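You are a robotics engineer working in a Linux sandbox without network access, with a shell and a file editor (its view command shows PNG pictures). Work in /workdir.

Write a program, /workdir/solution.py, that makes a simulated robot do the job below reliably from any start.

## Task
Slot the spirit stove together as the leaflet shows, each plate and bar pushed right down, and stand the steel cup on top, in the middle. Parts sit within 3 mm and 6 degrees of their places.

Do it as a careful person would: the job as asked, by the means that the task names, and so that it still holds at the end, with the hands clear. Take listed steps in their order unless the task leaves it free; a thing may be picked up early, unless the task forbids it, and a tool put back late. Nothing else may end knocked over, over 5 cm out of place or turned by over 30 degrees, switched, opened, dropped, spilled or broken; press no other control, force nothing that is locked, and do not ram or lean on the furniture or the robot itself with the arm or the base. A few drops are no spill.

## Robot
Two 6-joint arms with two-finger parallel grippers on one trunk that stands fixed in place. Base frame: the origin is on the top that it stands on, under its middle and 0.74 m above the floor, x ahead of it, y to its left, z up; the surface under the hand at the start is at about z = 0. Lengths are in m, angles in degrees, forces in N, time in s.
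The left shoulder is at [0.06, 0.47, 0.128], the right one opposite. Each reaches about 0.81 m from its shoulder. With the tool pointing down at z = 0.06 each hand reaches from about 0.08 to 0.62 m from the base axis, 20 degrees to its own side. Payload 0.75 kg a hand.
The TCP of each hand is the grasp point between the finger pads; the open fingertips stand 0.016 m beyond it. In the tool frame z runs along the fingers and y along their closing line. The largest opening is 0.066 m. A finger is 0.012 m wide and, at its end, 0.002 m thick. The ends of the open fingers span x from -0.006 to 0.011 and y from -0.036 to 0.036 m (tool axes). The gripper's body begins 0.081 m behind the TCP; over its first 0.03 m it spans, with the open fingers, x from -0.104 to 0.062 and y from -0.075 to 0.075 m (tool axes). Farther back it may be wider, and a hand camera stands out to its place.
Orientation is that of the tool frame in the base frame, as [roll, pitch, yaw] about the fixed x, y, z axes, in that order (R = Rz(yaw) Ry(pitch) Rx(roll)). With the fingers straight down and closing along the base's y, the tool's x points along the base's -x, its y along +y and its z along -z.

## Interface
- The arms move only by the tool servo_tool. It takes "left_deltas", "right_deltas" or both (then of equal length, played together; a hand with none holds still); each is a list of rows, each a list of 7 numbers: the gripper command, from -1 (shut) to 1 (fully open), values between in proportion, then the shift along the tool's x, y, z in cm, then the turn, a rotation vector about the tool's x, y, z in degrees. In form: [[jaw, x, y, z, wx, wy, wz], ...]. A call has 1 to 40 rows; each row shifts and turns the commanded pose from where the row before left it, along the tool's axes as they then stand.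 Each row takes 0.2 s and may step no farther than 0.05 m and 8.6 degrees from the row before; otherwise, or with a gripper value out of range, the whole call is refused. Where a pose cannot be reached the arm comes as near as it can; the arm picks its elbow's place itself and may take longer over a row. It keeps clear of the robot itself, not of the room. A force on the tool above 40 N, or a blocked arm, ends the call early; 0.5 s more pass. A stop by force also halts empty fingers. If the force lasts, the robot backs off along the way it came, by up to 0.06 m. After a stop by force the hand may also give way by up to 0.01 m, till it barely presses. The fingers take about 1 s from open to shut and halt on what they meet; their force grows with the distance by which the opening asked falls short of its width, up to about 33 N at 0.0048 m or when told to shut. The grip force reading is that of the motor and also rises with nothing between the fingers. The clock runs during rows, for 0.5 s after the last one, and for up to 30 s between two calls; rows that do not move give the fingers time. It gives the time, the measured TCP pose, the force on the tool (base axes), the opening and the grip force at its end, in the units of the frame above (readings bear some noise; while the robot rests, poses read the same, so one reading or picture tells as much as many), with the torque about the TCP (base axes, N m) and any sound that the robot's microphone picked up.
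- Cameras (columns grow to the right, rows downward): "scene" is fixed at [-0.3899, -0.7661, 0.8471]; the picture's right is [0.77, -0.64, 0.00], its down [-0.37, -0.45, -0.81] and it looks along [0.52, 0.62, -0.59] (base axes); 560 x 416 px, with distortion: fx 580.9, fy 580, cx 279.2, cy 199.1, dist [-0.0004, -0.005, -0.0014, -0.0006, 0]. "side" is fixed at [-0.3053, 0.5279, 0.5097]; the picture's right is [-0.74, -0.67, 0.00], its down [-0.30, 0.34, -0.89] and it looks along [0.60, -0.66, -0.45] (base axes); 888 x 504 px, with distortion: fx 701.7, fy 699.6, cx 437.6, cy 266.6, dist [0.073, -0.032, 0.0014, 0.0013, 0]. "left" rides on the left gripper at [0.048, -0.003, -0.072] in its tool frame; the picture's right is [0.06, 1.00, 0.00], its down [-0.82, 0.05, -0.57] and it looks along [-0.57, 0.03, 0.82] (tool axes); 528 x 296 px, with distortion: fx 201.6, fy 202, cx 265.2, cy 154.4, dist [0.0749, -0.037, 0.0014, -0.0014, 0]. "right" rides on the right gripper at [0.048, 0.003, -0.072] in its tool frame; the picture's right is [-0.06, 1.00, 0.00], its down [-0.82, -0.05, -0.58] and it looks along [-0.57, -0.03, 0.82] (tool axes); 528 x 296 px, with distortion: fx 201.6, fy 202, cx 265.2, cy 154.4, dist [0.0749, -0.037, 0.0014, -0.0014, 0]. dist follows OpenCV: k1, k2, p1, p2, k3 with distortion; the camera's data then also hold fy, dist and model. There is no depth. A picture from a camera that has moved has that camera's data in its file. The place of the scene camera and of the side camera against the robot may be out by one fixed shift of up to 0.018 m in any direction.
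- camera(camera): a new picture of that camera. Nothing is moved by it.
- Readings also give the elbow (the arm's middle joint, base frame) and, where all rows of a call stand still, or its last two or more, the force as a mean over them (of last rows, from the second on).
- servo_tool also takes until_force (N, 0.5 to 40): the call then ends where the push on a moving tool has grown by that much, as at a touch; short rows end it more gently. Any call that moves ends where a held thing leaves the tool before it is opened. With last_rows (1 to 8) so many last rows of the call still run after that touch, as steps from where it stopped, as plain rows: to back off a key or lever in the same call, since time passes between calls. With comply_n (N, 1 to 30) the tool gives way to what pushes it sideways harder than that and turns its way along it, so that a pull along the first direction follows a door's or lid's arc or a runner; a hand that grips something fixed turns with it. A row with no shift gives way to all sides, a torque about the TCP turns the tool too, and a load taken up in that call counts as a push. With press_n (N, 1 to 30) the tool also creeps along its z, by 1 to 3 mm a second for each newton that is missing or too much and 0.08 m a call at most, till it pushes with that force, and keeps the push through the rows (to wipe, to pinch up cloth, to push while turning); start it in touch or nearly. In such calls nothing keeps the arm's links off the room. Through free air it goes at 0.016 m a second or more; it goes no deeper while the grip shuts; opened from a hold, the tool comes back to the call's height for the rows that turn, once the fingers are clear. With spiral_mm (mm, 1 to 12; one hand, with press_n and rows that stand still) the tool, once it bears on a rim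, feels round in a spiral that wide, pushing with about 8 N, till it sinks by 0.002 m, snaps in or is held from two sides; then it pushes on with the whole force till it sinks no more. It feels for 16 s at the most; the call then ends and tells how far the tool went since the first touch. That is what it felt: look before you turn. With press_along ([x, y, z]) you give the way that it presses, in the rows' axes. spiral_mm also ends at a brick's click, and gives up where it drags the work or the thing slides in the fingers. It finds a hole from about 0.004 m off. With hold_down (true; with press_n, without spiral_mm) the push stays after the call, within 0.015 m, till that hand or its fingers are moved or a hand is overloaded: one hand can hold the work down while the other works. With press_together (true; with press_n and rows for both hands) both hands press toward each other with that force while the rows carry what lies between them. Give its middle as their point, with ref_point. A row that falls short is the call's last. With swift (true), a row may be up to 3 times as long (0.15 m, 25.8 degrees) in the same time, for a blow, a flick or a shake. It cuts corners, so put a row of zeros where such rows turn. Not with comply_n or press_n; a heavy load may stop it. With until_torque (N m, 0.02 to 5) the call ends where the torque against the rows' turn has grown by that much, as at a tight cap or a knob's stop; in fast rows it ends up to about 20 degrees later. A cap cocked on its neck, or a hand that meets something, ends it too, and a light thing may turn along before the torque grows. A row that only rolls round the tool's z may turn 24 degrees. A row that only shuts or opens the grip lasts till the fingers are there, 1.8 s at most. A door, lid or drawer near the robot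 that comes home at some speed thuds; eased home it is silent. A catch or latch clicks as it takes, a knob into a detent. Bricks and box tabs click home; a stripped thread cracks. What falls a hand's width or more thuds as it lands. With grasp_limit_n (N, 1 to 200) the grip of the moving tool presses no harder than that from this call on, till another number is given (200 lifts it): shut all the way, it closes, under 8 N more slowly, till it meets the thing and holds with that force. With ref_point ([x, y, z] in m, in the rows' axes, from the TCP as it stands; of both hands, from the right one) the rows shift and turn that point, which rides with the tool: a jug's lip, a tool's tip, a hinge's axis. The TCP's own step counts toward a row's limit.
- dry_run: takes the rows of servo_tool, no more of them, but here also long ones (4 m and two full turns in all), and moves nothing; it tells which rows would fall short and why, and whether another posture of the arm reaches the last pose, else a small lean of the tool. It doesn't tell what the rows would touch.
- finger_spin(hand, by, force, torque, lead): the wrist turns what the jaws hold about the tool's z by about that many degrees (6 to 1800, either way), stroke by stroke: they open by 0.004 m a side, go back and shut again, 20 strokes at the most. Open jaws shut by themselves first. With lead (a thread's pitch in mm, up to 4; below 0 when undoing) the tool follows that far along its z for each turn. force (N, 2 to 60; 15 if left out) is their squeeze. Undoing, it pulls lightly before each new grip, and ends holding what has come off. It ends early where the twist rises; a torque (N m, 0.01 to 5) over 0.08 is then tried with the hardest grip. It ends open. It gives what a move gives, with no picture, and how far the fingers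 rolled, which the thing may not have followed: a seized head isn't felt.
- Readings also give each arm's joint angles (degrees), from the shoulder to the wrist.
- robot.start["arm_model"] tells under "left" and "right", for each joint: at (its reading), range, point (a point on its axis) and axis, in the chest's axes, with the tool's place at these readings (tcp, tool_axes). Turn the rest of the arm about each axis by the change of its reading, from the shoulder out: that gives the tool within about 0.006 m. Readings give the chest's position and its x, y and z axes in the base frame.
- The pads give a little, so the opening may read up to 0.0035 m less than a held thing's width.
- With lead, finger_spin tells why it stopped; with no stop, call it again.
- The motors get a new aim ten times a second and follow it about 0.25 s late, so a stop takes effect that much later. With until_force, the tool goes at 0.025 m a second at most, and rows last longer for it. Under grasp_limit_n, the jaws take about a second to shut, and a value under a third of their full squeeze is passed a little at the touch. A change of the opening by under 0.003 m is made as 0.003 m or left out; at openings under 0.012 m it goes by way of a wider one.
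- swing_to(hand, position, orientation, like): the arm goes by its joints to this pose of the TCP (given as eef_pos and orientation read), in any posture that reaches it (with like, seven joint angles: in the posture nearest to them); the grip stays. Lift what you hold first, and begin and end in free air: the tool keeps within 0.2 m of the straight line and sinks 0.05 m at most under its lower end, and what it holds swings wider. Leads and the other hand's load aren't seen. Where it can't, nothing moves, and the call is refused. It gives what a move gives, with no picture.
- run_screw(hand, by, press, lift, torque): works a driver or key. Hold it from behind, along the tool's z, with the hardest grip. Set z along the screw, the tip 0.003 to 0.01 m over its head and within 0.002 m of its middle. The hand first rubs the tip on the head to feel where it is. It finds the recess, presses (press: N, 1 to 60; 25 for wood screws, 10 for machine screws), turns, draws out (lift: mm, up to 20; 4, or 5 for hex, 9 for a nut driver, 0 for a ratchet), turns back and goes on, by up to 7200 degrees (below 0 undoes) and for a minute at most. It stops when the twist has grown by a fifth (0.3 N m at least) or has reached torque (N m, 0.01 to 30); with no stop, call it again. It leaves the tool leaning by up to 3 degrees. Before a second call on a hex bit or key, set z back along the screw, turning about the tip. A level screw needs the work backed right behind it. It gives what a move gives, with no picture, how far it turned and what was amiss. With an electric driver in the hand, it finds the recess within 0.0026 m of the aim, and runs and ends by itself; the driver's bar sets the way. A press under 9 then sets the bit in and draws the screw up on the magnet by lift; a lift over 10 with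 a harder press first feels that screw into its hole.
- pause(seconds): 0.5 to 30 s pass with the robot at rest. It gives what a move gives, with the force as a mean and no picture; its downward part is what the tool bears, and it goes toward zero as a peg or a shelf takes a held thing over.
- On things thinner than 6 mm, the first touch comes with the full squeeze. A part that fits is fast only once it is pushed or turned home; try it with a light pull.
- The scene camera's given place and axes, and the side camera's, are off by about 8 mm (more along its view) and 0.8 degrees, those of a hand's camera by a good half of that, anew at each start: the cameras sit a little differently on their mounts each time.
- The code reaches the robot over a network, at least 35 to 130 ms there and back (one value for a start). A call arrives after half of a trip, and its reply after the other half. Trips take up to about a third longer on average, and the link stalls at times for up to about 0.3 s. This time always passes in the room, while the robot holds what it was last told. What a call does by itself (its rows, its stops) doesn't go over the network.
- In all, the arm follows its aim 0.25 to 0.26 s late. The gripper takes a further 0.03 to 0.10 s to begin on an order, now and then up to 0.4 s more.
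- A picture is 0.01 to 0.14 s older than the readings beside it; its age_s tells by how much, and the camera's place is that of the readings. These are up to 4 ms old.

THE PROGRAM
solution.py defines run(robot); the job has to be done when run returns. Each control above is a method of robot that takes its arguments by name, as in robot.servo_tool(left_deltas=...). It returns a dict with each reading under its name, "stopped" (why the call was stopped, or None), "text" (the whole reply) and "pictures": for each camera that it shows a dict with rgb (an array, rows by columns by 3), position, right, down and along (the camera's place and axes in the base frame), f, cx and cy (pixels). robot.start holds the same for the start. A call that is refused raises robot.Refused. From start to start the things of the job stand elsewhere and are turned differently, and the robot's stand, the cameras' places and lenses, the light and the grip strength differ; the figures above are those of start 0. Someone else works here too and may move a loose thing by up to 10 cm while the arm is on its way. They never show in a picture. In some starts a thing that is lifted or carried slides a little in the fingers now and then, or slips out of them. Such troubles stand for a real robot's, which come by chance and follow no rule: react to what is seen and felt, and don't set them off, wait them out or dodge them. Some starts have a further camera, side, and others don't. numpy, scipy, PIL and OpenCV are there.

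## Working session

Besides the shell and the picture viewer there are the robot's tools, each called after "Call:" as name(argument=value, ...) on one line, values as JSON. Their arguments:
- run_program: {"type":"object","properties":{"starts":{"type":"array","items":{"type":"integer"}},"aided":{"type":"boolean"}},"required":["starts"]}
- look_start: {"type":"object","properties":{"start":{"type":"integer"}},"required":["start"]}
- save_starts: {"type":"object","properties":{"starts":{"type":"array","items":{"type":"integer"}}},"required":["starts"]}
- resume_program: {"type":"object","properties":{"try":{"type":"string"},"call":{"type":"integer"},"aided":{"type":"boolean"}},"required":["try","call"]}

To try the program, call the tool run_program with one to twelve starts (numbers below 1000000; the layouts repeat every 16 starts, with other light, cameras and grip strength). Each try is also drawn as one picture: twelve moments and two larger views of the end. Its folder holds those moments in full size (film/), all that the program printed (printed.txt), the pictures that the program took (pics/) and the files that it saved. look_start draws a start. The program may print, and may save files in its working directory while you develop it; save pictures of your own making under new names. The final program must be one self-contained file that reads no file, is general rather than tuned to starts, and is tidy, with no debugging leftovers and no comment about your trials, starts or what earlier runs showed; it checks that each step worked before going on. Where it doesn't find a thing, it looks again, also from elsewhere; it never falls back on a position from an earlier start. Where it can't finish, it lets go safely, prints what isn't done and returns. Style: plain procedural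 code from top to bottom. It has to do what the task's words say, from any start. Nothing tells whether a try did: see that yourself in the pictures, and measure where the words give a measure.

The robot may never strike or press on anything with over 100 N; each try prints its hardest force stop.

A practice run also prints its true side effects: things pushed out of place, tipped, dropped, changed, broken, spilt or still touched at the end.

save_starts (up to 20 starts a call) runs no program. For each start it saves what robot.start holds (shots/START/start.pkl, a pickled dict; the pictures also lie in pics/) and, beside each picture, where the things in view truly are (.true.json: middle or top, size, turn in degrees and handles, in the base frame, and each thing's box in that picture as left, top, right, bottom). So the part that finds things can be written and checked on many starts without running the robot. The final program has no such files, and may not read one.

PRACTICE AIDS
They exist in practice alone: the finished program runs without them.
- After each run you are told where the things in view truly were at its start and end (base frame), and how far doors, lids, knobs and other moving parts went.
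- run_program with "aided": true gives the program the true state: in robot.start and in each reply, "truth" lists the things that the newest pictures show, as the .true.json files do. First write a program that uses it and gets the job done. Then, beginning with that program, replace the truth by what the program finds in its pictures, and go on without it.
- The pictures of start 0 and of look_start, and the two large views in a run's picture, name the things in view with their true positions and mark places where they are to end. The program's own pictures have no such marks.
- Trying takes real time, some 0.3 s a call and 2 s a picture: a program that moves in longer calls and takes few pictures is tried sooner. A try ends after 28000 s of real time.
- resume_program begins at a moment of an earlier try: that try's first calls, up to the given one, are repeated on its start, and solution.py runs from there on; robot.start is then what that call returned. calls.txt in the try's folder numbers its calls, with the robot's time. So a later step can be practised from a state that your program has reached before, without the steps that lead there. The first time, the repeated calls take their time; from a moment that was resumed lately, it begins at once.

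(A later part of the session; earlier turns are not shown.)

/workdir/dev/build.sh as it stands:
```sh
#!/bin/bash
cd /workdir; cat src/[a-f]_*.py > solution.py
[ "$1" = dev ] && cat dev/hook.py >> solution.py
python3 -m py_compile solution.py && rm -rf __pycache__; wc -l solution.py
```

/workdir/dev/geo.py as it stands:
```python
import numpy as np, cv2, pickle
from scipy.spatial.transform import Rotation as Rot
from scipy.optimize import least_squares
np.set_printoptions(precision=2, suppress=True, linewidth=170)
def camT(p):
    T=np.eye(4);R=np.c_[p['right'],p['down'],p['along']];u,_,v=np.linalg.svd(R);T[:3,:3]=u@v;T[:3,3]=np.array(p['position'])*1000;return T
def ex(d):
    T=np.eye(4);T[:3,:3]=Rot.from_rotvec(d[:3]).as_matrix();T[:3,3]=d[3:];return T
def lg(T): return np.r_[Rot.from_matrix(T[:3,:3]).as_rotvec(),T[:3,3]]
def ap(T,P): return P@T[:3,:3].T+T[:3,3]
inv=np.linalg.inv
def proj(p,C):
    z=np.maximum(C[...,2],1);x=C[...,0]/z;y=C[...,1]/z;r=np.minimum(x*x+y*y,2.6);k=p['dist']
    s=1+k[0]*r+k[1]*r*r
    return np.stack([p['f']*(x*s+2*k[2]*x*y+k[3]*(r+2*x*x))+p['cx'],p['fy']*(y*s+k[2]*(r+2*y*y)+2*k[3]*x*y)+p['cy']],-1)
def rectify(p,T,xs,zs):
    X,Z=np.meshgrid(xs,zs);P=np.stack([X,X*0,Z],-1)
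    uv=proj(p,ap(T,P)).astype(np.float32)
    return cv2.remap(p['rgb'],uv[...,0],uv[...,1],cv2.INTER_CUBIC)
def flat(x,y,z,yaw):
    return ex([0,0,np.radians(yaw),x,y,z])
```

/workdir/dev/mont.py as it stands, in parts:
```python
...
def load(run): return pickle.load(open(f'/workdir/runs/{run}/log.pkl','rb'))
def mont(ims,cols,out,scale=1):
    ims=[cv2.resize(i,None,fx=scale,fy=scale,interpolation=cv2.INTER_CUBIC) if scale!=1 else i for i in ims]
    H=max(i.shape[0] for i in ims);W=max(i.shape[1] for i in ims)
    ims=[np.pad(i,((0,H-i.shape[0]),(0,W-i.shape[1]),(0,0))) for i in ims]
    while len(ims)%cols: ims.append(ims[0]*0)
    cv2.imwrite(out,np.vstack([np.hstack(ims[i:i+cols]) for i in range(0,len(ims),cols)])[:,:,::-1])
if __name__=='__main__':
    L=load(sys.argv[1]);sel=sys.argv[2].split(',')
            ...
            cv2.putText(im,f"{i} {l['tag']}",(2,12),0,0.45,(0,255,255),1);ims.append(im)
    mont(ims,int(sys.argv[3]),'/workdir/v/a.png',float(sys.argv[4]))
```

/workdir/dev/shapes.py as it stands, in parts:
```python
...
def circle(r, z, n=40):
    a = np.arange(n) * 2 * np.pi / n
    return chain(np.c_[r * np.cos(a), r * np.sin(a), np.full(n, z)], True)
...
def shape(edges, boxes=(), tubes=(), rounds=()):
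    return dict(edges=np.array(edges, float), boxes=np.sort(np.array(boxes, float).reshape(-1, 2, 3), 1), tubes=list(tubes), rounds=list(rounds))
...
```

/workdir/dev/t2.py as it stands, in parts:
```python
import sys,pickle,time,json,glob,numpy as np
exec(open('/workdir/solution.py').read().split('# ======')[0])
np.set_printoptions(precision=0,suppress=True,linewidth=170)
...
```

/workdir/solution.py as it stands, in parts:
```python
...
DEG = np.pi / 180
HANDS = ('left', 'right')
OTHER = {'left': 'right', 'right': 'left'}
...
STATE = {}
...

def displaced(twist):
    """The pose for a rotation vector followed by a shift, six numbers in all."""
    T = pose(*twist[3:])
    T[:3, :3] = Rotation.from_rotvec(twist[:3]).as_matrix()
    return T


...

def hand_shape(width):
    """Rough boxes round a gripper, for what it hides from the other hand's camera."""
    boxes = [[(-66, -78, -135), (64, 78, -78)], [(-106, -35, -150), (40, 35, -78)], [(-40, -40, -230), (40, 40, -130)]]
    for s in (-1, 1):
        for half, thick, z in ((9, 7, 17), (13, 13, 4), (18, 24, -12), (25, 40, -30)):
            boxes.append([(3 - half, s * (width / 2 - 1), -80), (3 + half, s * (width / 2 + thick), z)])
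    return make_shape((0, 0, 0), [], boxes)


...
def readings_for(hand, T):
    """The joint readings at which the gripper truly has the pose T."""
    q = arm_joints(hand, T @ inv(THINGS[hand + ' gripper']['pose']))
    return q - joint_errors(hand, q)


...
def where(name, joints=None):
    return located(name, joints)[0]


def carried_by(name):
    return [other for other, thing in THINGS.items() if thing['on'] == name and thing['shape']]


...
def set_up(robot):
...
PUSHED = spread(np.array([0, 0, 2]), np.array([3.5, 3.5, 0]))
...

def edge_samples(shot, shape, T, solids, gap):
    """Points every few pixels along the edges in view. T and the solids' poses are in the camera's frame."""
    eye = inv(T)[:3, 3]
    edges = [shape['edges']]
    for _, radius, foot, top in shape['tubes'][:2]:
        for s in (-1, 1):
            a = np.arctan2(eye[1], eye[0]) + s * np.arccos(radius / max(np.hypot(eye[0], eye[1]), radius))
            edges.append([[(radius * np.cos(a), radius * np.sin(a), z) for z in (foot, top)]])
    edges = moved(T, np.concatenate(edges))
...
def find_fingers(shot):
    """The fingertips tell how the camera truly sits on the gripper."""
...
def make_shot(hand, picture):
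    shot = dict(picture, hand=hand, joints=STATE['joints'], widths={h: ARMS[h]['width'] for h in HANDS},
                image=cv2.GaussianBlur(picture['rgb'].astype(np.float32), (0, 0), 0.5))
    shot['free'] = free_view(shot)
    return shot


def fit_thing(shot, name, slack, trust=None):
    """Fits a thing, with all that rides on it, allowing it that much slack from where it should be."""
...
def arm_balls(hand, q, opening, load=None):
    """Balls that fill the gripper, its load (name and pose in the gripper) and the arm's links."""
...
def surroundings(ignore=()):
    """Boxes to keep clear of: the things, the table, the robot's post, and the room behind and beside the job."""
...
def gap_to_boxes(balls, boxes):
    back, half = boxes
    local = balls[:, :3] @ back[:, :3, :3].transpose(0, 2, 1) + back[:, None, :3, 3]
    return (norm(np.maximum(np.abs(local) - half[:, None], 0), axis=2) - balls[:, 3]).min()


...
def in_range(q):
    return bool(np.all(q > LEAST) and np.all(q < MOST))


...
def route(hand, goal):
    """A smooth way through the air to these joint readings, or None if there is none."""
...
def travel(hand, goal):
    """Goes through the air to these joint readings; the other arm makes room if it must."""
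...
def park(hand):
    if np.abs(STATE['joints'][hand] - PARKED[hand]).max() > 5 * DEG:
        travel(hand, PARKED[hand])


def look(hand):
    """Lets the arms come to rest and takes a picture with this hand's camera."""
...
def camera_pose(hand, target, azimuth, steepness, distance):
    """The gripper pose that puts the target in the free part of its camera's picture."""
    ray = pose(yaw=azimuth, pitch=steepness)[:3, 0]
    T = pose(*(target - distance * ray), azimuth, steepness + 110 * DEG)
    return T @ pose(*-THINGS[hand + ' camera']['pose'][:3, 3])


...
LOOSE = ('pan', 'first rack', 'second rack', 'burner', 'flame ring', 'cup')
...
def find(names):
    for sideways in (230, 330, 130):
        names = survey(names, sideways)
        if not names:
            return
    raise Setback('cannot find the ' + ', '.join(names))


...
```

View /workdir/runs/009_start5/film.png

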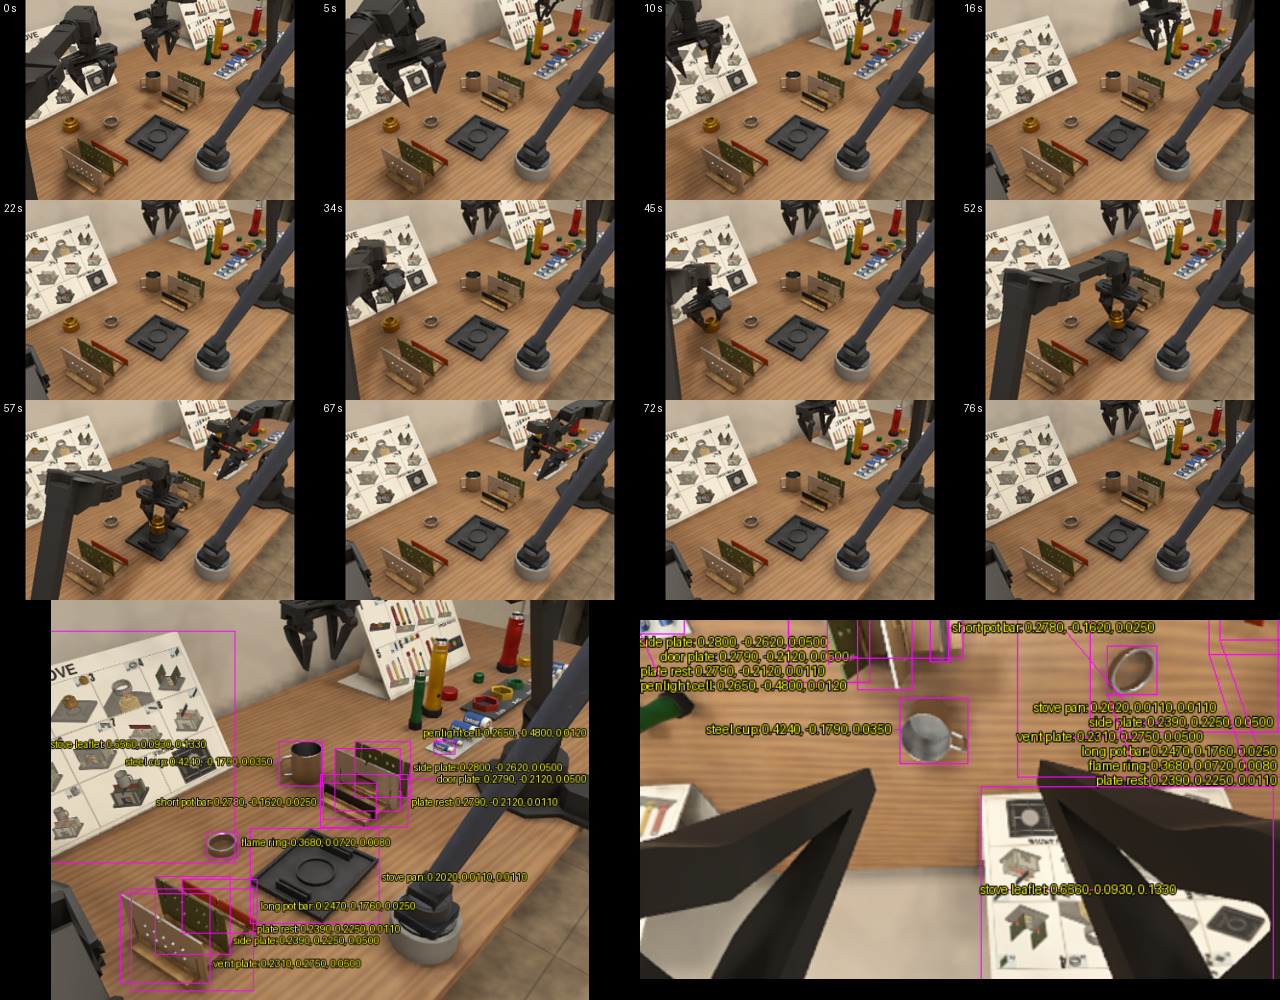

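```bash
cd /workdir && cat dev/mont.py && cat > dev/replay.py <<'EOF'
# usage: replay.py RUNDIR [draw call numbers a,b,c] [names] ; replays the run's own solution.py (or SRC=cur for current build)
import sys,os,pickle,glob,numpy as np,cv2
os.environ.setdefault('OMP_NUM_THREADS','1')
sys.path.insert(0,'/workdir/dev')
from mont import mont
d=glob.glob('/workdir/runs/%03d_*'%int(sys.argv[1]))[0] if sys.argv[1].isdigit() else sys.argv[1]
calls=[int(x) for x in sys.argv[2].split(',')] if len(sys.argv)>2 else []
names=sys.argv[3].split(',') if len(sys.argv)>3 and sys.argv[3] else None
start,rec=pickle.load(open(d+'/rec.pkl','rb'))
G={'__name__':'sol'}
exec(compile(open('/workdir/solution.py' if os.environ.get('SRC') else d+'/solution.py').read(),'solution.py','exec'),G)
class End(BaseException): pass
class R:
    def __init__(s): s.start=start;s.i=0;s.Refused=KeyError
    def __getattr__(s,n):
        def f(**k):
            if s.i>=len(rec) or (calls and s.i>=max(calls)): raise End()
            m,kk,o=rec[s.i];s.i+=1
            if m!=n: print('DIVERGED',s.i,m,n);raise End()
            return o
        return f
ims=[]
def overlay(shot,name,o,Z=4):
    g=G;joints=shot['joints'];cam=g['where'](shot['hand']+' camera',joints)
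    T0=g['where'](name,joints);inv=np.linalg.inv
    group=[name]+g['carried_by'](name)
    solids=[(g['THINGS'][n]['shape'],inv(cam)@g['where'](n,joints)) for n in g['THINGS'] if g['THINGS'][n]['shape'] and n not in group and g['known'](n)]
    oh=g['OTHER'][shot['hand']]
    solids.append((g['hand_shape'](shot['widths'][oh]),inv(cam)@g['where'](oh+' gripper',joints)))
    T=inv(cam)@T0@g['displaced'](o['twist'])
    placed=[(g['THINGS'][n]['shape'],T@inv(T0)@g['where'](n,joints)) for n in group]
    px=np.concatenate([g['edge_samples'](shot,s,at,placed+solids,2)[1] for s,at in placed])
    if len(px)==0: return None
    lo=np.maximum(px.min(0)-14,0).astype(int);hi=np.minimum(px.max(0)+14,[528,296]).astype(int)
    Z=min(640/(hi[0]-lo[0]),480/(hi[1]-lo[1]))
    im=(255*(shot['rgb'][lo[1]:hi[1],lo[0]:hi[0]]/255)**float(os.environ.get('GAM',0.6))).astype(np.uint8)
    im=cv2.resize(im,None,fx=Z,fy=Z,interpolation=cv2.INTER_CUBIC);raw=im.copy()
    for p in (px-lo+0.5)*Z-0.5: cv2.circle(im,(int(p[0]*16),int(p[1]*16)),12,(0,255,0),-1,cv2.LINE_AA,4)
    cv2.putText(im,'%d %s %.2f'%(len(G['_REC']),name,o['share']),(3,14),0,0.5,(255,255,0),1)
    out=[]
    for a in ([raw,im] if os.environ.get('RAW') else [im]):
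        c=np.zeros((480,640,3),np.uint8);c[:min(480,a.shape[0]),:min(640,a.shape[1])]=a[:480,:640];out.append(c)
    return out
def draw(shot,name,o):
    if len(G['_REC']) in calls and (not names or any(n in name for n in names)) and o['length']>0:
        ims.extend(overlay(shot,name,o) or [])
G['_CUR'].update(echo=bool(os.environ.get('ECHO',1)),draw=draw)
if not os.environ.get('V'):
    import io,contextlib
    with contextlib.redirect_stdout(io.StringIO()):
        try: G['run'](R())
        except End: pass
else:
    try: G['run'](R())
    except End: pass
if ims: mont(ims[:int(os.environ.get('N',9))],2 if len(ims)<=4 or os.environ.get('RAW') else 3,'/workdir/v/a.png');print(len(ims),'overlays')
EOF
export OMP_NUM_THREADS=1 OPENBLAS_NUM_THREADS=1; RAW=1 N=4 python3 dev/replay.py 9 46
```

```text
import pickle,sys,cv2,numpy as np
def load(run): return pickle.load(open(f'/workdir/runs/{run}/log.pkl','rb'))
def mont(ims,cols,out,scale=1):
    ims=[cv2.resize(i,None,fx=scale,fy=scale,interpolation=cv2.INTER_CUBIC) if scale!=1 else i for i in ims]
    H=max(i.shape[0] for i in ims);W=max(i.shape[1] for i in ims)
    ims=[np.pad(i,((0,H-i.shape[0]),(0,W-i.shape[1]),(0,0))) for i in ims]
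    while len(ims)%cols: ims.append(ims[0]*0)
    cv2.imwrite(out,np.vstack([np.hstack(ims[i:i+cols]) for i in range(0,len(ims),cols)])[:,:,::-1])
if __name__=='__main__':
    L=load(sys.argv[1]);sel=sys.argv[2].split(',')
    ims=[]
    for i,l in enumerate(L):
        if l['tag'] in sel or str(i) in sel:
            im=np.ascontiguousarray(l['pic']['rgb'][::-1,::-1]) if len(sys.argv)>5 else l['pic']['rgb'].copy()
            cv2.putText(im,f"{i} {l['tag']}",(2,12),0,0.45,(0,255,255),1);ims.append(im)
    mont(ims,int(sys.argv[3]),'/workdir/v/a.png',float(sys.argv[4]))
4 overlays
```

View /workdir/v/a.png

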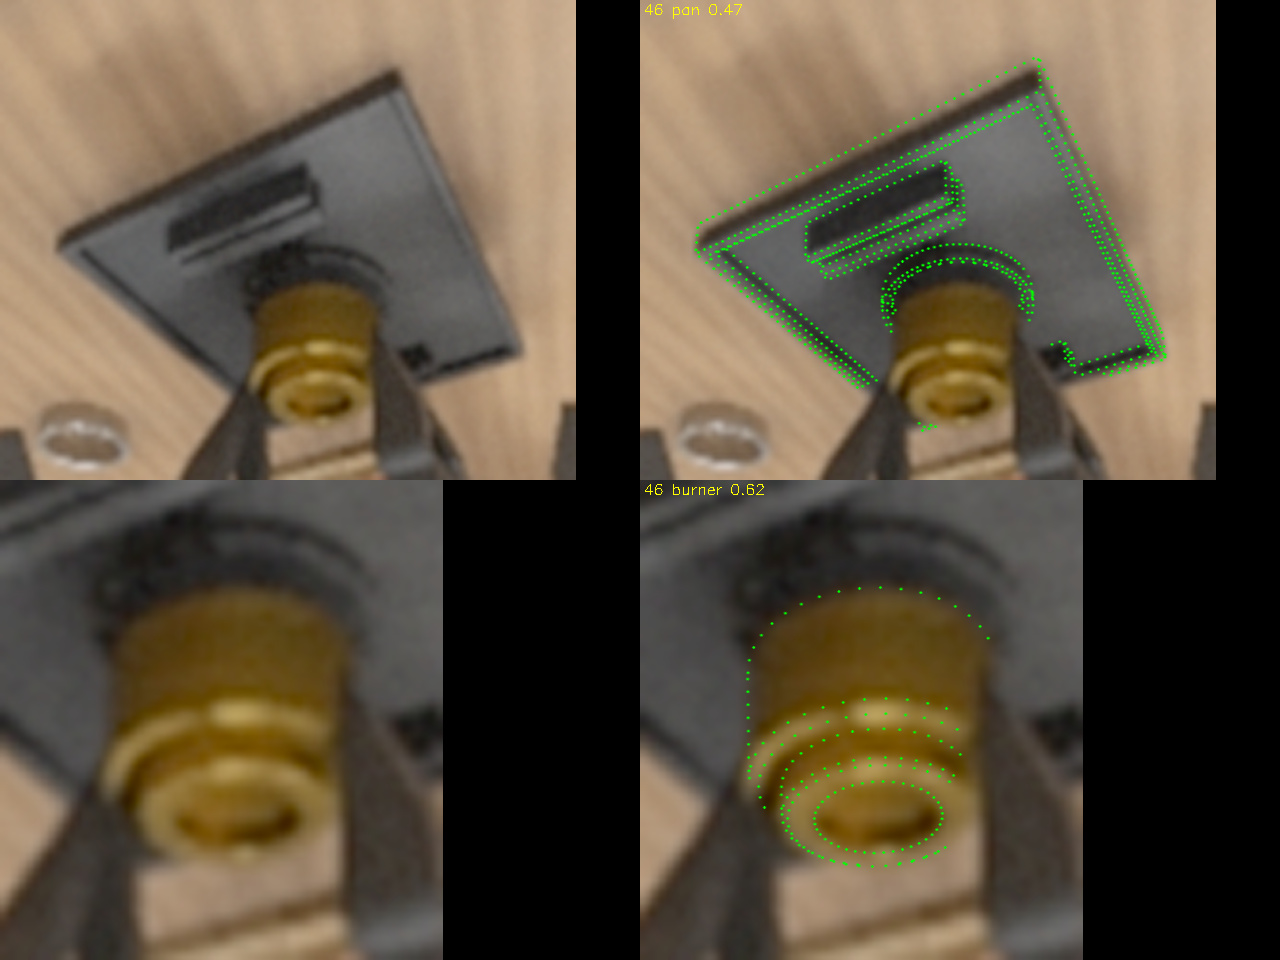

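```bash
cd /workdir && python3 - <<'EOF'
import json
for k in (0,5):
    t=json.load(open(f'shots/{k}/pics/000_scene.true.json'))
    t=t if isinstance(t,list) else t.get('things',t)
    for x in t[:13]: print({a:b for a,b in x.items() if a!='box'})
EOF
cat dev/gfit.py dev/g1.py dev/g2.py dev/g3.py; sed -n 1,149p dev/shapes.py | head -90
```

```text
{'name': 'stove pan', 'centre': [0.25, 0.016, 0.011], 'size': [0.163, 0.142, 0.022], 'yaw': -109.0, 'tilt': 0, 'foot_top_z': [0.0, 0.022]}
{'name': 'side plate', 'centre': [0.193, 0.217, 0.05], 'size': [0.13, 0.003, 0.076], 'yaw': -15.0, 'tilt': 0, 'foot_top_z': [0.012, 0.088]}
{'name': 'side plate', 'centre': [0.221, -0.285, 0.05], 'size': [0.13, 0.003, 0.076], 'yaw': 6.0, 'tilt': 0, 'foot_top_z': [0.012, 0.088]}
{'name': 'door plate', 'centre': [0.215, -0.235, 0.05], 'size': [0.15, 0.003, 0.076], 'yaw': 6.0, 'tilt': 0, 'foot_top_z': [0.012, 0.088]}
{'name': 'vent plate', 'centre': [0.206, 0.266, 0.05], 'size': [0.15, 0.003, 0.076], 'yaw': -15.0, 'tilt': 0, 'foot_top_z': [0.012, 0.088]}
{'name': 'long pot bar', 'centre': [0.18, 0.169, 0.025], 'size': [0.144, 0.003, 0.026], 'yaw': -15.0, 'tilt': 0, 'foot_top_z': [0.012, 0.038]}
{'name': 'short pot bar', 'centre': [0.21, -0.185, 0.025], 'size': [0.124, 0.003, 0.026], 'yaw': 6.0, 'tilt': 0, 'foot_top_z': [0.012, 0.038]}
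{'name': 'spirit burner', 'centre': [0.483, 0.207, 0.019], 'size': [0.056, 0.056, 0.038], 'yaw': -16.0, 'tilt': 0, 'foot_top_z': [0.0, 0.038]}
{'name': 'flame ring', 'centre': [0.394, 0.064, 0.008], 'size': [0.051, 0.051, 0.016], 'yaw': -155.0, 'tilt': 0, 'foot_top_z': [0.0, 0.016]}
{'name': 'steel cup', 'centre': [0.448, -0.224, 0.035], 'size': [0.092, 0.064, 0.07], 'yaw': -120.0, 'tilt': 0, 'foot_top_z': [0.0, 0.07]}
{'name': 'plate rest', 'centre': [0.215, -0.235, 0.011], 'size': [0.14, 0.11, 0.021], 'yaw': -84.0, 'tilt': 0, 'foot_top_z': [0.0, 0.021]}
{'name': 'plate rest', 'centre': [0.193, 0.217, 0.011], 'size': [0.14, 0.11, 0.021], 'yaw': -105.0, 'tilt': 0, 'foot_top_z': [0.0, 0.021]}
{'name': 'stove leaflet', 'centre': [0.645, -0.074, 0.133], 'size': [0.42, 0.193, 0.265], 'yaw': -84.0, 'tilt': 0, 'foot_top_z': [0.0, 0.265]}
{'name': 'stove pan', 'centre': [0.202, 0.011, 0.011], 'size': [0.163, 0.142, 0.022], 'yaw': -83.0, 'tilt': 0, 'foot_top_z': [0.0, 0.022]}
{'name': 'side plate', 'centre': [0.239, 0.225, 0.05], 'size': [0.13, 0.003, 0.076], 'yaw': 9.0, 'tilt': 0, 'foot_top_z': [0.012, 0.088]}
{'name': 'side plate', 'centre': [0.28, -0.262, 0.05], 'size': [0.13, 0.003, 0.076], 'yaw': 1.0, 'tilt': 0, 'foot_top_z': [0.012, 0.088]}
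{'name': 'door plate', 'centre': [0.279, -0.212, 0.05], 'size': [0.15, 0.003, 0.076], 'yaw': 1.0, 'tilt': 0, 'foot_top_z': [0.012, 0.088]}
{'name': 'vent plate', 'centre': [0.231, 0.275, 0.05], 'size': [0.15, 0.003, 0.076], 'yaw': 9.0, 'tilt': 0, 'foot_top_z': [0.012, 0.088]}
{'name': 'long pot bar', 'centre': [0.247, 0.176, 0.025], 'size': [0.144, 0.003, 0.026], 'yaw': 9.0, 'tilt': 0, 'foot_top_z': [0.012, 0.038]}
{'name': 'short pot bar', 'centre': [0.278, -0.162, 0.025], 'size': [0.124, 0.003, 0.026], 'yaw': 1.0, 'tilt': 0, 'foot_top_z': [0.012, 0.038]}
{'name': 'spirit burner', 'centre': [0.451, 0.179, 0.019], 'size': [0.056, 0.056, 0.038], 'yaw': 166.0, 'tilt': 0, 'foot_top_z': [0.0, 0.038]}
{'name': 'flame ring', 'centre': [0.368, 0.072, 0.008], 'size': [0.051, 0.051, 0.016], 'yaw': -159.0, 'tilt': 0, 'foot_top_z': [0.0, 0.016]}
{'name': 'steel cup', 'centre': [0.424, -0.179, 0.035], 'size': [0.092, 0.064, 0.07], 'yaw': 65.0, 'tilt': 0, 'foot_top_z': [0.0, 0.07]}
{'name': 'plate rest', 'centre': [0.279, -0.212, 0.011], 'size': [0.14, 0.11, 0.021], 'yaw': -89.0, 'tilt': 0, 'foot_top_z': [0.0, 0.021]}
{'name': 'plate rest', 'centre': [0.239, 0.225, 0.011], 'size': [0.14, 0.11, 0.021], 'yaw': -81.0, 'tilt': 0, 'foot_top_z': [0.0, 0.021]}
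{'name': 'stove leaflet', 'centre': [0.656, 0.093, 0.133], 'size': [0.42, 0.193, 0.265], 'yaw': -90.0, 'tilt': 0, 'foot_top_z': [0.0, 0.265]}
from shapes import *
from mont import *
import inspect
def defaults(f): return {k:v.default for k,v in inspect.signature(f).parameters.items()}
def jac(pic,s):
    C=s['C'];G=np.stack([((proj(pic,C+e*0.05)-proj(pic,C-e*0.05))*s['n']).sum(1)*10 for e in np.eye(3)],1)
    return np.c_[np.cross(C,G),G]      # twist in the camera frame
def coarse(pic,sh,T,sr=0.035,st=4,others=(),seed=0):
    rng=np.random.default_rng(seed)
    for rnd,(reach,k) in enumerate(((20,1),(8,0.3))):
        s=sample(pic,sh,T,others,4);J=jac(pic,s);d,g=profiles(pic,s,reach)
        g=g*g/(g*g+0.5**2);c=s['C'].mean(0)
        A=np.diag([sr]*3+[st]*3)*k
        B=np.eye(6);B[3:,:3]=np.cross(np.eye(3),c)   # turn about the object's middle
        L=np.c_[A,B@np.diag([sr*.5]*3+[0]*3)*k];mu=np.zeros(12);Cv=np.eye(12)
        for it in range(10):
            X=rng.multivariate_normal(mu,Cv,1500);o=(X@L.T)@J.T
            sp=max(0.01,np.median(o.std(0))*0.5)
            gs=cv2.GaussianBlur(g,(0,1),sp*2)
            sc=gs[np.arange(len(J)),np.clip(((o-d[0])*2).round().astype(int),0,len(d)-1)]@s['len']
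            el=X[np.argsort(-sc)[:80]];mu=el.mean(0);Cv=np.cov(el.T)*1.2+1e-6*np.eye(12)
        T=ex(L@mu)@T
    return T
def solve(f,views,free,par=None,iters=14,ps=2.0,verbose=True,s0=2.0):
    par=dict(defaults(f),**(par or {}));p0=dict(par)
    for it in range(iters):
        sig=max(0.7,s0*0.8**it);sh=f(**par);n=len(free);H=np.zeros((n+6*len(views),)*2);b=np.zeros(len(H));rms=[]
        shs=[f(**dict(par,**{k:par[k]+0.01})) for k in free]
        for i,v in enumerate(views):
            pic,T=v['pic'],v['T'];s=sample(pic,sh,T,v.get('others',()));v['s']=s
            r,w=match(pic,s,5,sig);w=w*s['len']/3
            J=jac(pic,s);Js=[]
            eye=inv(T)[:3,3]
            for s2 in shs:
                e=view_edges(s2,eye);P=e[s['k'],0]+s['t'][:,None]*(e[s['k'],1]-e[s['k'],0])
                Js.append(((proj(pic,ap(T,P))-s['uv'])*s['n']).sum(1)*100)
            J=np.column_stack(Js+[J]);idx=np.r_[np.arange(n),n+6*i+np.arange(6)].astype(int)
            H[np.ix_(idx,idx)]+=(J*w[:,None]).T@J;b[idx]+=J.T@(w*r);rms.append((np.sqrt((w*r*r).sum()/w.sum()),w.sum()/(s['len'].sum()/3)))
        H+=np.diag([1/ps**2]*n+[300,300,300,.02,.02,.02]*len(views));b[:n]+=np.array([p0[k]-par[k] for k in free])/ps**2
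        x=np.linalg.solve(H,b)
        for j,k in enumerate(free): par[k]+=x[j]
        for i,v in enumerate(views): v['T']=ex(x[n+6*i:n+6*i+6])@v['T']
    if verbose: print(f.__name__,{k:round(float(par[k]),2) for k in free},'\n  rms/fit',np.array(rms).T)
    return par
def fingermask(L,cam,w):
    ims=[l['pic']['rgb'].max(2) for l in L if l['cam']==cam and abs(l['last'][cam+'_width']-w)<0.002]
    m=np.percentile(ims,92,axis=0);m=cv2.GaussianBlur(m,(0,0),1)
    m=m<0.55*np.median(m[:60,200:330])
    return cv2.dilate(m.astype(np.uint8),np.ones((9,9)))>0

def loadrun(run):
    L=load(run);L0=L[0];L=L[1:]
    M={c:fingermask(L,c,0.066) for c in('left','right')}
    for l in L: l['pic']['mask']=M[l['cam']]
    return L0,L
def truth(l,name,sg=0,L0=None):
    t=[t for t in l['r']['truth']+(L0['truth'] if L0 else []) if t['name']==name and t['centre'][1]*sg>=0][0]
    return flat(t['centre'][0]*1000,t['centre'][1]*1000,t['foot_top_z'][0]*1000,t['yaw']+(90 if name in('stove pan','plate rest') else 0))
def score(pic,sh,T,others=()):
    s=sample(pic,sh,T,others);r,w=match(pic,s,3,0.7);return (w*s['len']).sum()/max(1,s['len'].sum())
def best(f,par,pic,T0,others=(),n=3):
    out=[]
    for k in range(n):
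        v=dict(pic=pic,T=coarse(pic,f(**par),T0,others=others,seed=k),others=others);solve(f,[v],[],par,iters=7,verbose=False,s0=1.5)
        out.append((score(pic,f(**par),v['T'],others),k,v))
    return max(out)[2]
from geo import *
from mont import *
L=load('006_start5')
ims=[]
for i,h,top,yaw in ((5,'left',76,-3),(7,'left',76,-3),(16,'left',76,-3),(36,'right',76,0),(26,'left',26,-3),(46,'right',26,0)):
    l=L[i];p=l['pic'];t=np.array(l['last'][h+'_eef_pos'])*1000
    T=inv(camT(p))@flat(t[0],t[1]-(3 if h=='left' else -2),t[2]+5-top,yaw)
    im=rectify(p,T,np.arange(-90,90,0.2),np.arange(top+10,-12 if top>30 else -72+10,-0.2))
    ims.append((np.clip(im/max(1,np.percentile(im,98)),0,1)**0.8*255).astype(np.uint8))
mont(ims,2,'/workdir/v/a.png')
from gfit import *
L=load('005_start4');mask=fingermask(L,'left',0.066)
par=dict(zf=6,zr=13,gap=2,c=2.3,ro=33,rc=31,ri=28.7,zs=13,zc=11)
V=[]
for i in range(5,14):
    pic=L[i]['pic'];pic['mask']=mask
    T=inv(camT(pic))@flat(234,63,0,-5)
    V.append(dict(pic=pic,T=coarse(pic,pan_shape(**par),T)))
for rep in range(2):
    solve(pan_shape,V,[],par)
    par=solve(pan_shape,V,[k for k in defaults(pan_shape) if k not in('Y','zt')],par,iters=25)
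    if rep==0:
        for v in V: v['T']=coarse(v['pic'],pan_shape(**par),v['T'],0.02,2)
for v in V: print(lg(inv(camT(v['pic']))@flat(234,63,0,-5)@inv(v['T'])@inv(camT(v['pic']))@camT(v['pic']))*([57.3]*3+[1]*3))
mont([overlay(v['pic'],[v['s']])[:560,250:1300] for v in (V[2],V[3],V[6],V[8])],2,'/workdir/v/a.png',0.85)
from gfit import *
par=dict(zf=6.5,zr=12.5,gap=1.8,c=2.1,ro=33,rc=30.8,ri=28.8,zs=13,zc=11)
V=[]
for run in('007_start5','007_start11'):
    L0,L=loadrun(run)
    print([ (i,truth(l,'stove pan',0,L0)[:2,3].round()) for i,l in enumerate(L) if i<3 or (truth(l,'stove pan',0,L0)!=truth(L[i-1],'stove pan',0,L0)).any()][:6])
    for l in L:
        if l['tag']=='pan':
            W=truth(l,'stove pan');v=best(pan_shape,par,l['pic'],inv(camT(l['pic']))@W);v.update(W=W,run=run,l=l,model=L0['model']);V.append(v)
G=[v for v in V if score(v['pic'],pan_shape(**par),v['T'])>0.5];print(len(G),len(V))
par=solve(pan_shape,G,[k for k in defaults(pan_shape) if k not in('yc','zt')],par,iters=12,s0=1)
pickle.dump((par,V),open('panviews.pkl','wb'))
from geo import *
def chain(points, closed=False):
    p = np.array(points, float)
    q = np.roll(p, -1, 0)
    return list(np.stack([p, q], 1)[:len(p) if closed else -1])
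def circle(r, z, n=40):
    a = np.arange(n) * 2 * np.pi / n
    return chain(np.c_[r * np.cos(a), r * np.sin(a), np.full(n, z)], True)
def prism(outline, axis, lo, hi):
    o = np.array(outline, float)
    a, b = np.insert(o, axis, lo, 1), np.insert(o, axis, hi, 1)
    return chain(a, True) + chain(b, True) + list(np.stack([a, b], 1))
def rect(x, y, z):
    return chain([(-x, -y, z), (x, -y, z), (x, y, z), (-x, y, z)], True)
def shape(edges, boxes=(), tubes=(), rounds=()):
    return dict(edges=np.array(edges, float), boxes=np.sort(np.array(boxes, float).reshape(-1, 2, 3), 1), tubes=list(tubes), rounds=list(rounds))
def plate_shape(half, height, top, bottom, holes=(), c=2.5, hr=4.5):
    outline, boxes = [(-half, 0)], []
    for x, w, d in bottom:
        outline += [(x - w - c, 0), (x - w, c), (x - w, d), (x + w, d), (x + w, c), (x + w + c, 0)]
    outline += [(half, 0), (half, height)]
    for x, w, d in top[::-1]:
        outline += [(x + w + c, height), (x + w, height - c), (x + w, height - d), (x - w, height - d), (x - w, height - c), (x - w - c, height)]
    outline += [(-half, height)]
    edges = prism(outline, 1, -1.5, 1.5)
    for x, z in holes:
        for y in (-1.5, 1.5):
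            edges += [e[:, [0, 2, 1]] + (x, 0, z) for e in circle(hr, y, 10)]
    xs = sorted({round(x,3) for x, z in outline})
        m = (a + b) / 2
        cut = [max([0] + [d if abs(m - x) < w else c for x, w, d in cuts if abs(m - x) < w + c]) for cuts in (bottom, top)]
        boxes.append([(a - 0.2 * (a > -half), -1.5, cut[0]), (b + 0.2 * (b < half), 1.5, height - cut[1])])
    return shape(edges, boxes)
def rails(y, half, z0, z1, gap, wide, c):
    edges, boxes = [], []
    for s in (-1, 1):
        edges += prism([(y + s * gap, z0), (y + s * gap, z1 - c), (y + s * (gap + c), z1), (y + s * wide, z1), (y + s * wide, z0)], 0, -half, half)
        boxes += [[(-half, y + s * gap, z0), (half, y + s * wide, z1 - c)], [(-half, y + s * (gap + c), z0), (half, y + s * wide, z1)]]
    return edges, boxes
def pan_shape(X=71,Y=81.5,ra=3,ca=2.2,rb=3,cb=2.2,zf=6.3,zr=14,zq=12,yc=60,half=30,zt=22,gap=1.75,wide=7,c=2,ro=32.8,ri=28.7,rc=30.8,zs=13,zc=11):
    edges = rect(X, Y, 0) + rect(X - ra - ca, Y - rb - cb, zf)
    boxes = [[(-X, -Y, 0), (X, Y, zf)]]
    for s in (-1, 1):
        edges += prism([(s * X, 0), (s * X, zr), (s * (X - ra), zr), (s * (X - ra - ca), zr - ca)], 1, -Y, Y)[:-4]
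        edges += [[(s * x, -Y + k, z), (s * x, Y - k, z)] for x, z, k in ((X, zr, 0), (X - ra, zr, 0), (X - ra - ca, zr - ca, rb + cb))]
        edges += [[(-X + ra + ca, s * y, z), (X - ra - ca, s * y, z)] for y, z in ((Y, zq), (Y - rb, zq), (Y - rb - cb, zq - cb))]
        boxes += [[(s * X, -Y, 0), (s * (X - ra), Y, zr)], [(s * X, -Y, 0), (s * (X - ra - ca), Y, zr - ca)], [(-X, s * Y, 0), (X, s * (Y - rb), zq)], [(-X, s * Y, 0), (X, s * (Y - rb - cb), zq - cb)]]
        e, b = rails(s * yc, half, zf, zt, gap, wide, c)
        edges += e; boxes += b
    edges += circle(ro, zf) + circle(ro, zs) + circle(rc, zs) + circle(ri, zc) + circle(ri, zf)
    return shape(edges, boxes, [(rc, ro, 0, zs), (ri, ro, 0, zc)])
def rack_shape(half=55,Y=70,zb=12,zt=21,gap=1.9,wide=6.5,c=2):
    edges = prism([(-half, -Y), (half, -Y), (half, Y), (-half, Y)], 2, 0, zb)
    boxes = [[(-half, -Y, 0), (half, Y, zb)]]
    for y in (-50, 0, 50):
        e, b = rails(y, half, zb, zt, gap, wide, c)
        edges += e; boxes += b
    return shape(edges, boxes)
def side_shape(xs=50,w=2.4,d=38.5,nw=2.4,nd=7,c=2.5,h1=14,h2=28,z1=32,z2=56,hr=4.5):
    return plate_shape(65,76,[(-xs,w,d),(0,nw,nd),(xs,w,d)],[],[(s*x,z) for s in(-1,1) for x in(h1,h2) for z in(z1,z2)],c,hr)
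def vent_shape(xs=60,w=2.4,d=38.5,nw=2.4,nd=7,c=2.5,h=18,z1=22,z2=40,hr=4.5):
    return plate_shape(75,76,[(0,nw,nd)],[(-xs,w,d),(xs,w,d)],[(k*h,z) for k in range(-2,3) for z in(z1,z2)],c,hr)
def door_shape(xs=60,w=2.4,d=38.5,nw=2.4,nd=7,c=2.5,dw=28,dh=42):
    return plate_shape(75,76,[(0,nw,nd)],[(-xs,w,d),(0,dw,dh),(xs,w,d)],[],c)
def long_shape(xs=60,w=2.4,d=7,nw=2.4,nd=13,c=2.5):
    return plate_shape(72,26,[(0,nw,nd)],[(-xs,w,d),(xs,w,d)],[],c)
def short_shape(xs=50,w=2.4,d=7,nw=2.4,nd=13,c=2.5):
    return plate_shape(62,26,[],[(-xs,w,d),(0,nw,nd),(xs,w,d)],[],c)
def burner_shape(rb=26,rf=28,z1=22,z2=26,rs=26,z3=28,rn=20.5,rt=19,z4=36,ri=12.5):
    return shape(circle(rb,0)+circle(rf,z1)+circle(rf,z2)+circle(rs,z3)+circle(rn,z3)+circle(rn,z4)+circle(rt,38)+circle(ri,38),[],[(0,rb,0,z3),(0,rf,z1,z2),(0,rn,0,z4),(0,rt,0,38)],[(rb,0,z1),(rn,z3,z4)])
def ring_shape(ro=25.5,ri=22):
    return shape(circle(ro,0)+circle(ro,16)+circle(ri,16)+circle(ri,0),[],[(ri,ro,0,16)],[(ro,0,16)])
def cup_shape(ro=32,ri=30,H=70):
    return shape(circle(ro,0)+circle(ro,H)+circle(ri,H),[],[(ri,ro,0,H),(0,ro,0,3)],[(ro,0,H)])

def hidden(sh, P, eye):
    """Which of the points P the solid hides from the eye (all in the solid's frame)."""
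    d = eye - P
    d = np.where(np.abs(d) < 1e-6, 1e-6, d)
    out = np.zeros(len(P), bool)
    if len(sh['boxes']):
        a = (sh['boxes'][None, :, 0] + 0.15 - P[:, None]) / d[:, None]
        b = (sh['boxes'][None, :, 1] - 0.15 - P[:, None]) / d[:, None]
        out |= (np.maximum(np.minimum(a, b).max(2), 0) < np.minimum(np.maximum(a, b).min(2), 1)).any(1)
    for ri, ro, z0, z1 in sh['tubes']:
        a, b = (z0 + 0.15 - P[:, 2]) / d[:, 2], (z1 - 0.15 - P[:, 2]) / d[:, 2]
        a, b = np.maximum(np.minimum(a, b), 0), np.minimum(np.maximum(a, b), 1)
        near = np.clip(-(P[:, :2] * d[:, :2]).sum(1) / (d[:, :2] ** 2).sum(1), a, b)
        ra, rb, rn = (np.linalg.norm(P[:, :2] + t[:, None] * d[:, :2], axis=1) for t in (a, b, near))
```

```bash
cd /workdir && export OMP_NUM_THREADS=1 OPENBLAS_NUM_THREADS=1; RAW=1 N=6 python3 dev/replay.py 9 59 pan
```

```text
12 overlays
```

View /workdir/v/a.png

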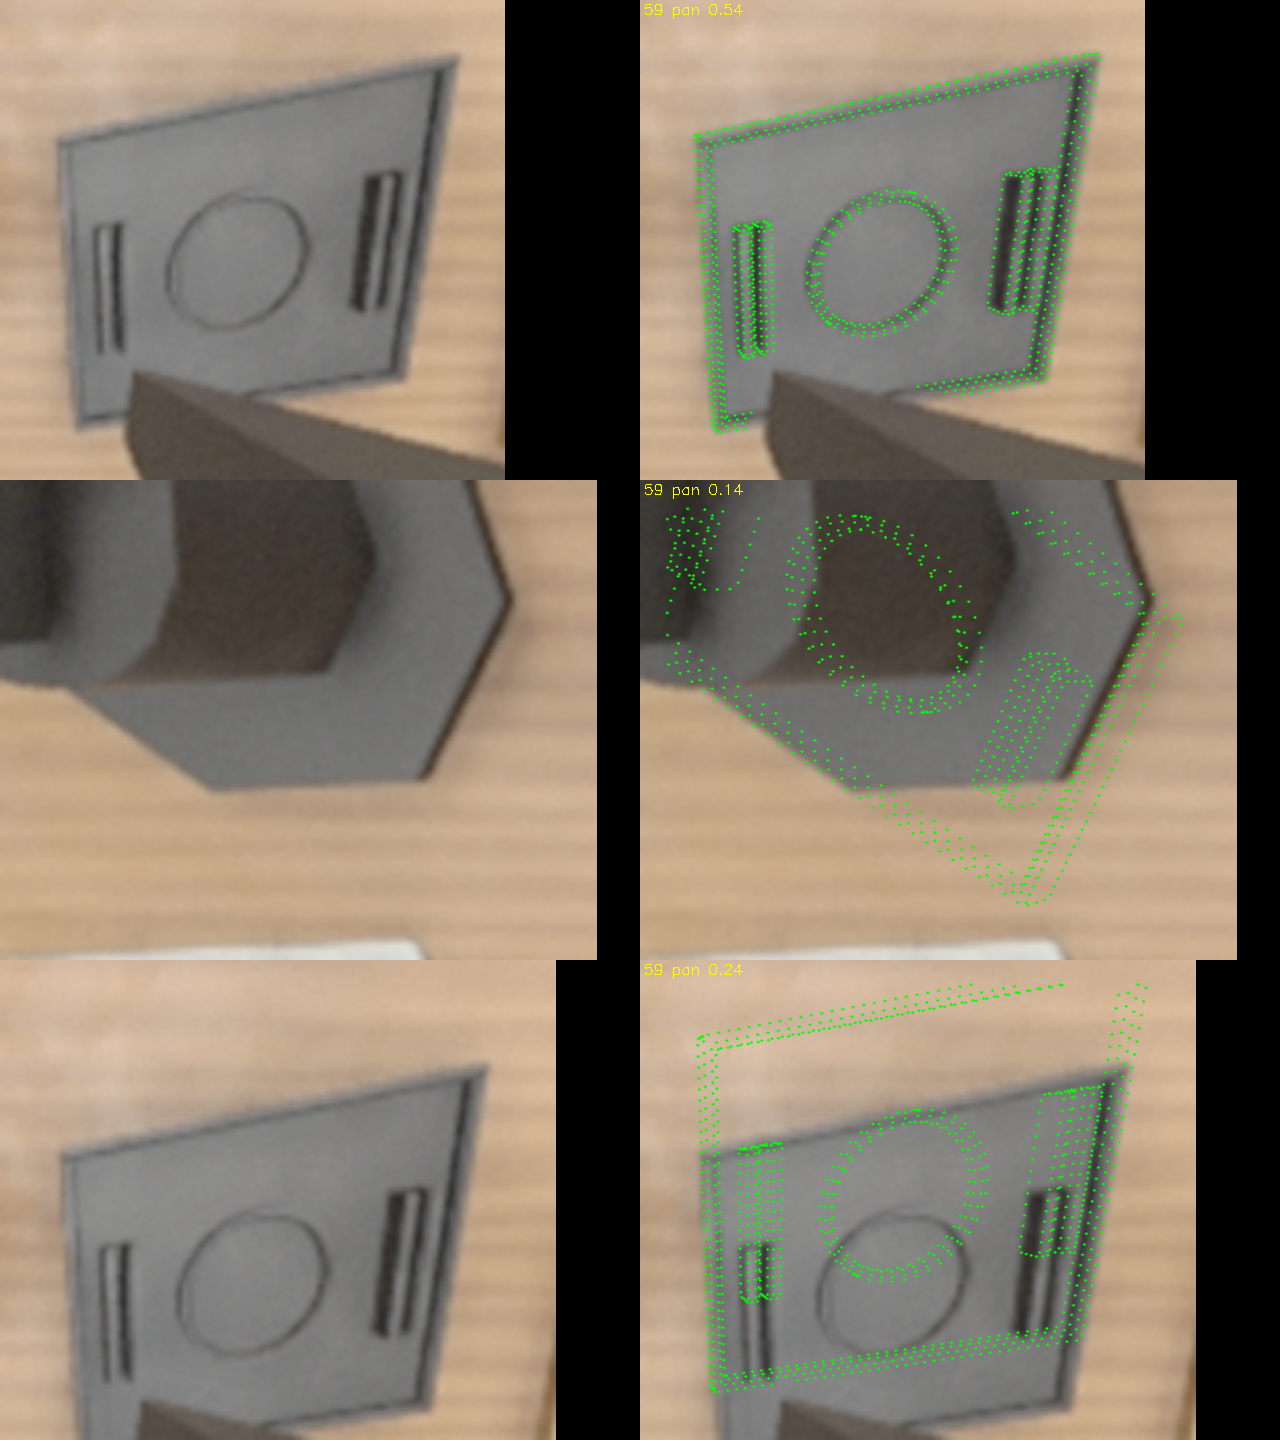

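```bash
cd /workdir && export OMP_NUM_THREADS=1 OPENBLAS_NUM_THREADS=1; cd dev; python3 - <<'EOF'
import pickle
par,V=pickle.load(open('panviews.pkl','rb'))
print({k:round(float(v),2) for k,v in par.items()},len(V))
EOF
cd ..; cat > dev/x1.py <<'EOF'
_SH=[]
def _run(robot):
    set_up(robot)
    STATE.update(handle=np.zeros(120), extent=np.array([445, 330, 300]))
    for hand in HANDS:
        find_fingers(make_shot(hand, robot.start['pictures'][hand]))
    find(LOOSE)
    for hand in HANDS:
        park(OTHER[hand])
        n=0
        for az in np.arange(0,360,20)*DEG:
            for steep,dist in ((22,230),(32,180),(45,150),(28,260)):
                q=readings_for(hand,camera_pose(hand,where('pan')[:3,3]+(0,0,10),az,steep*DEG,dist))
                if not in_range(q) or n>=14: continue
                if gap_to_boxes(arm_balls(hand,q,66),surroundings())<20 or route(hand,q) is None: continue
                travel(hand,q);s=look(hand);n+=1
                T=inv(where(hand+' camera'))@where('pan')
                f=fit_thing(s,'pan',PUSHED)
                _SH.append(dict(shot=s,T=T@displaced(f['twist']),az=az,steep=steep,dist=dist))
    _pk.dump(_SH,open('views.pkl','wb'))
EOF
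dev/build.sh dev; cat dev/x1.py >> solution.py
```

```text
{'X': 71.01, 'Y': 81.48, 'ra': 3.07, 'ca': 2.03, 'rb': 3.03, 'cb': 2.05, 'zf': 6.2, 'zr': 13.89, 'zq': 13.85, 'yc': 60.0, 'half': 29.98, 'zt': 22.0, 'gap': 1.67, 'wide': 6.9, 'c': 2.03, 'ro': 32.78, 'ri': 28.69, 'rc': 30.75, 'zs': 12.75, 'zc': 11.05} 64
1319 solution.py
```

Call:
run_program(starts=[0], aided=true)

```text
start 0: the program ran to its end; ended at 131 s after 106 calls; force stops 0; side effects: none; picture: runs/010_start0/film.png
truly, at the start (base frame, m): stove pan middle [0.25, 0.016, 0.011], turned -109.0 degrees; side plate middle [0.193, 0.217, 0.05], turned -15.0 degrees; side plate middle [0.221, -0.285, 0.05], turned 6.0 degrees; door plate middle [0.215, -0.235, 0.05], turned 6.0 degrees; vent plate middle [0.206, 0.266, 0.05], turned -15.0 degrees; long pot bar middle [0.18, 0.169, 0.025], turned -15.0 degrees; short pot bar middle [0.21, -0.185, 0.025], turned 6.0 degrees; spirit burner middle [0.483, 0.207, 0.019], turned -16.0 degrees; flame ring middle [0.394, 0.064, 0.008], turned -155.0 degrees; steel cup middle [0.448, -0.224, 0.035], turned -120.0 degrees; plate rest middle [0.215, -0.235, 0.011], turned -84.0 degrees; plate rest middle [0.193, 0.217, 0.011], turned -105.0 degrees; stove leaflet middle [0.645, -0.074, 0.133], turned -84.0 degrees; penlight cell middle [0.265, -0.48, 0.012], turned -90.0 degrees; green flashlight middle [0.38, -0.535, 0.073], turned -81.0 degrees; penlight cell middle [0.265, -0.52, 0.012], turned -90.0 degrees
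truly, at the end (base frame, m): stove pan middle [0.25, 0.016, 0.011], turned -109.0 degrees; side plate middle [0.193, 0.217, 0.05], turned -15.0 degrees; side plate middle [0.221, -0.285, 0.05], turned 6.0 degrees; door plate middle [0.215, -0.235, 0.05], turned 6.0 degrees; vent plate middle [0.206, 0.266, 0.05], turned -15.0 degrees; long pot bar middle [0.18, 0.169, 0.025], turned -15.0 degrees; short pot bar middle [0.21, -0.185, 0.025], turned 6.0 degrees; spirit burner middle [0.483, 0.207, 0.019], turned -16.0 degrees; flame ring middle [0.394, 0.064, 0.008], turned -155.0 degrees; steel cup middle [0.448, -0.224, 0.035], turned -120.0 degrees; plate rest middle [0.215, -0.235, 0.011], turned -84.0 degrees; plate rest middle [0.193, 0.217, 0.011], turned -105.0 degrees; stove leaflet middle [0.645, -0.074, 0.133], turned -84.0 degrees
```

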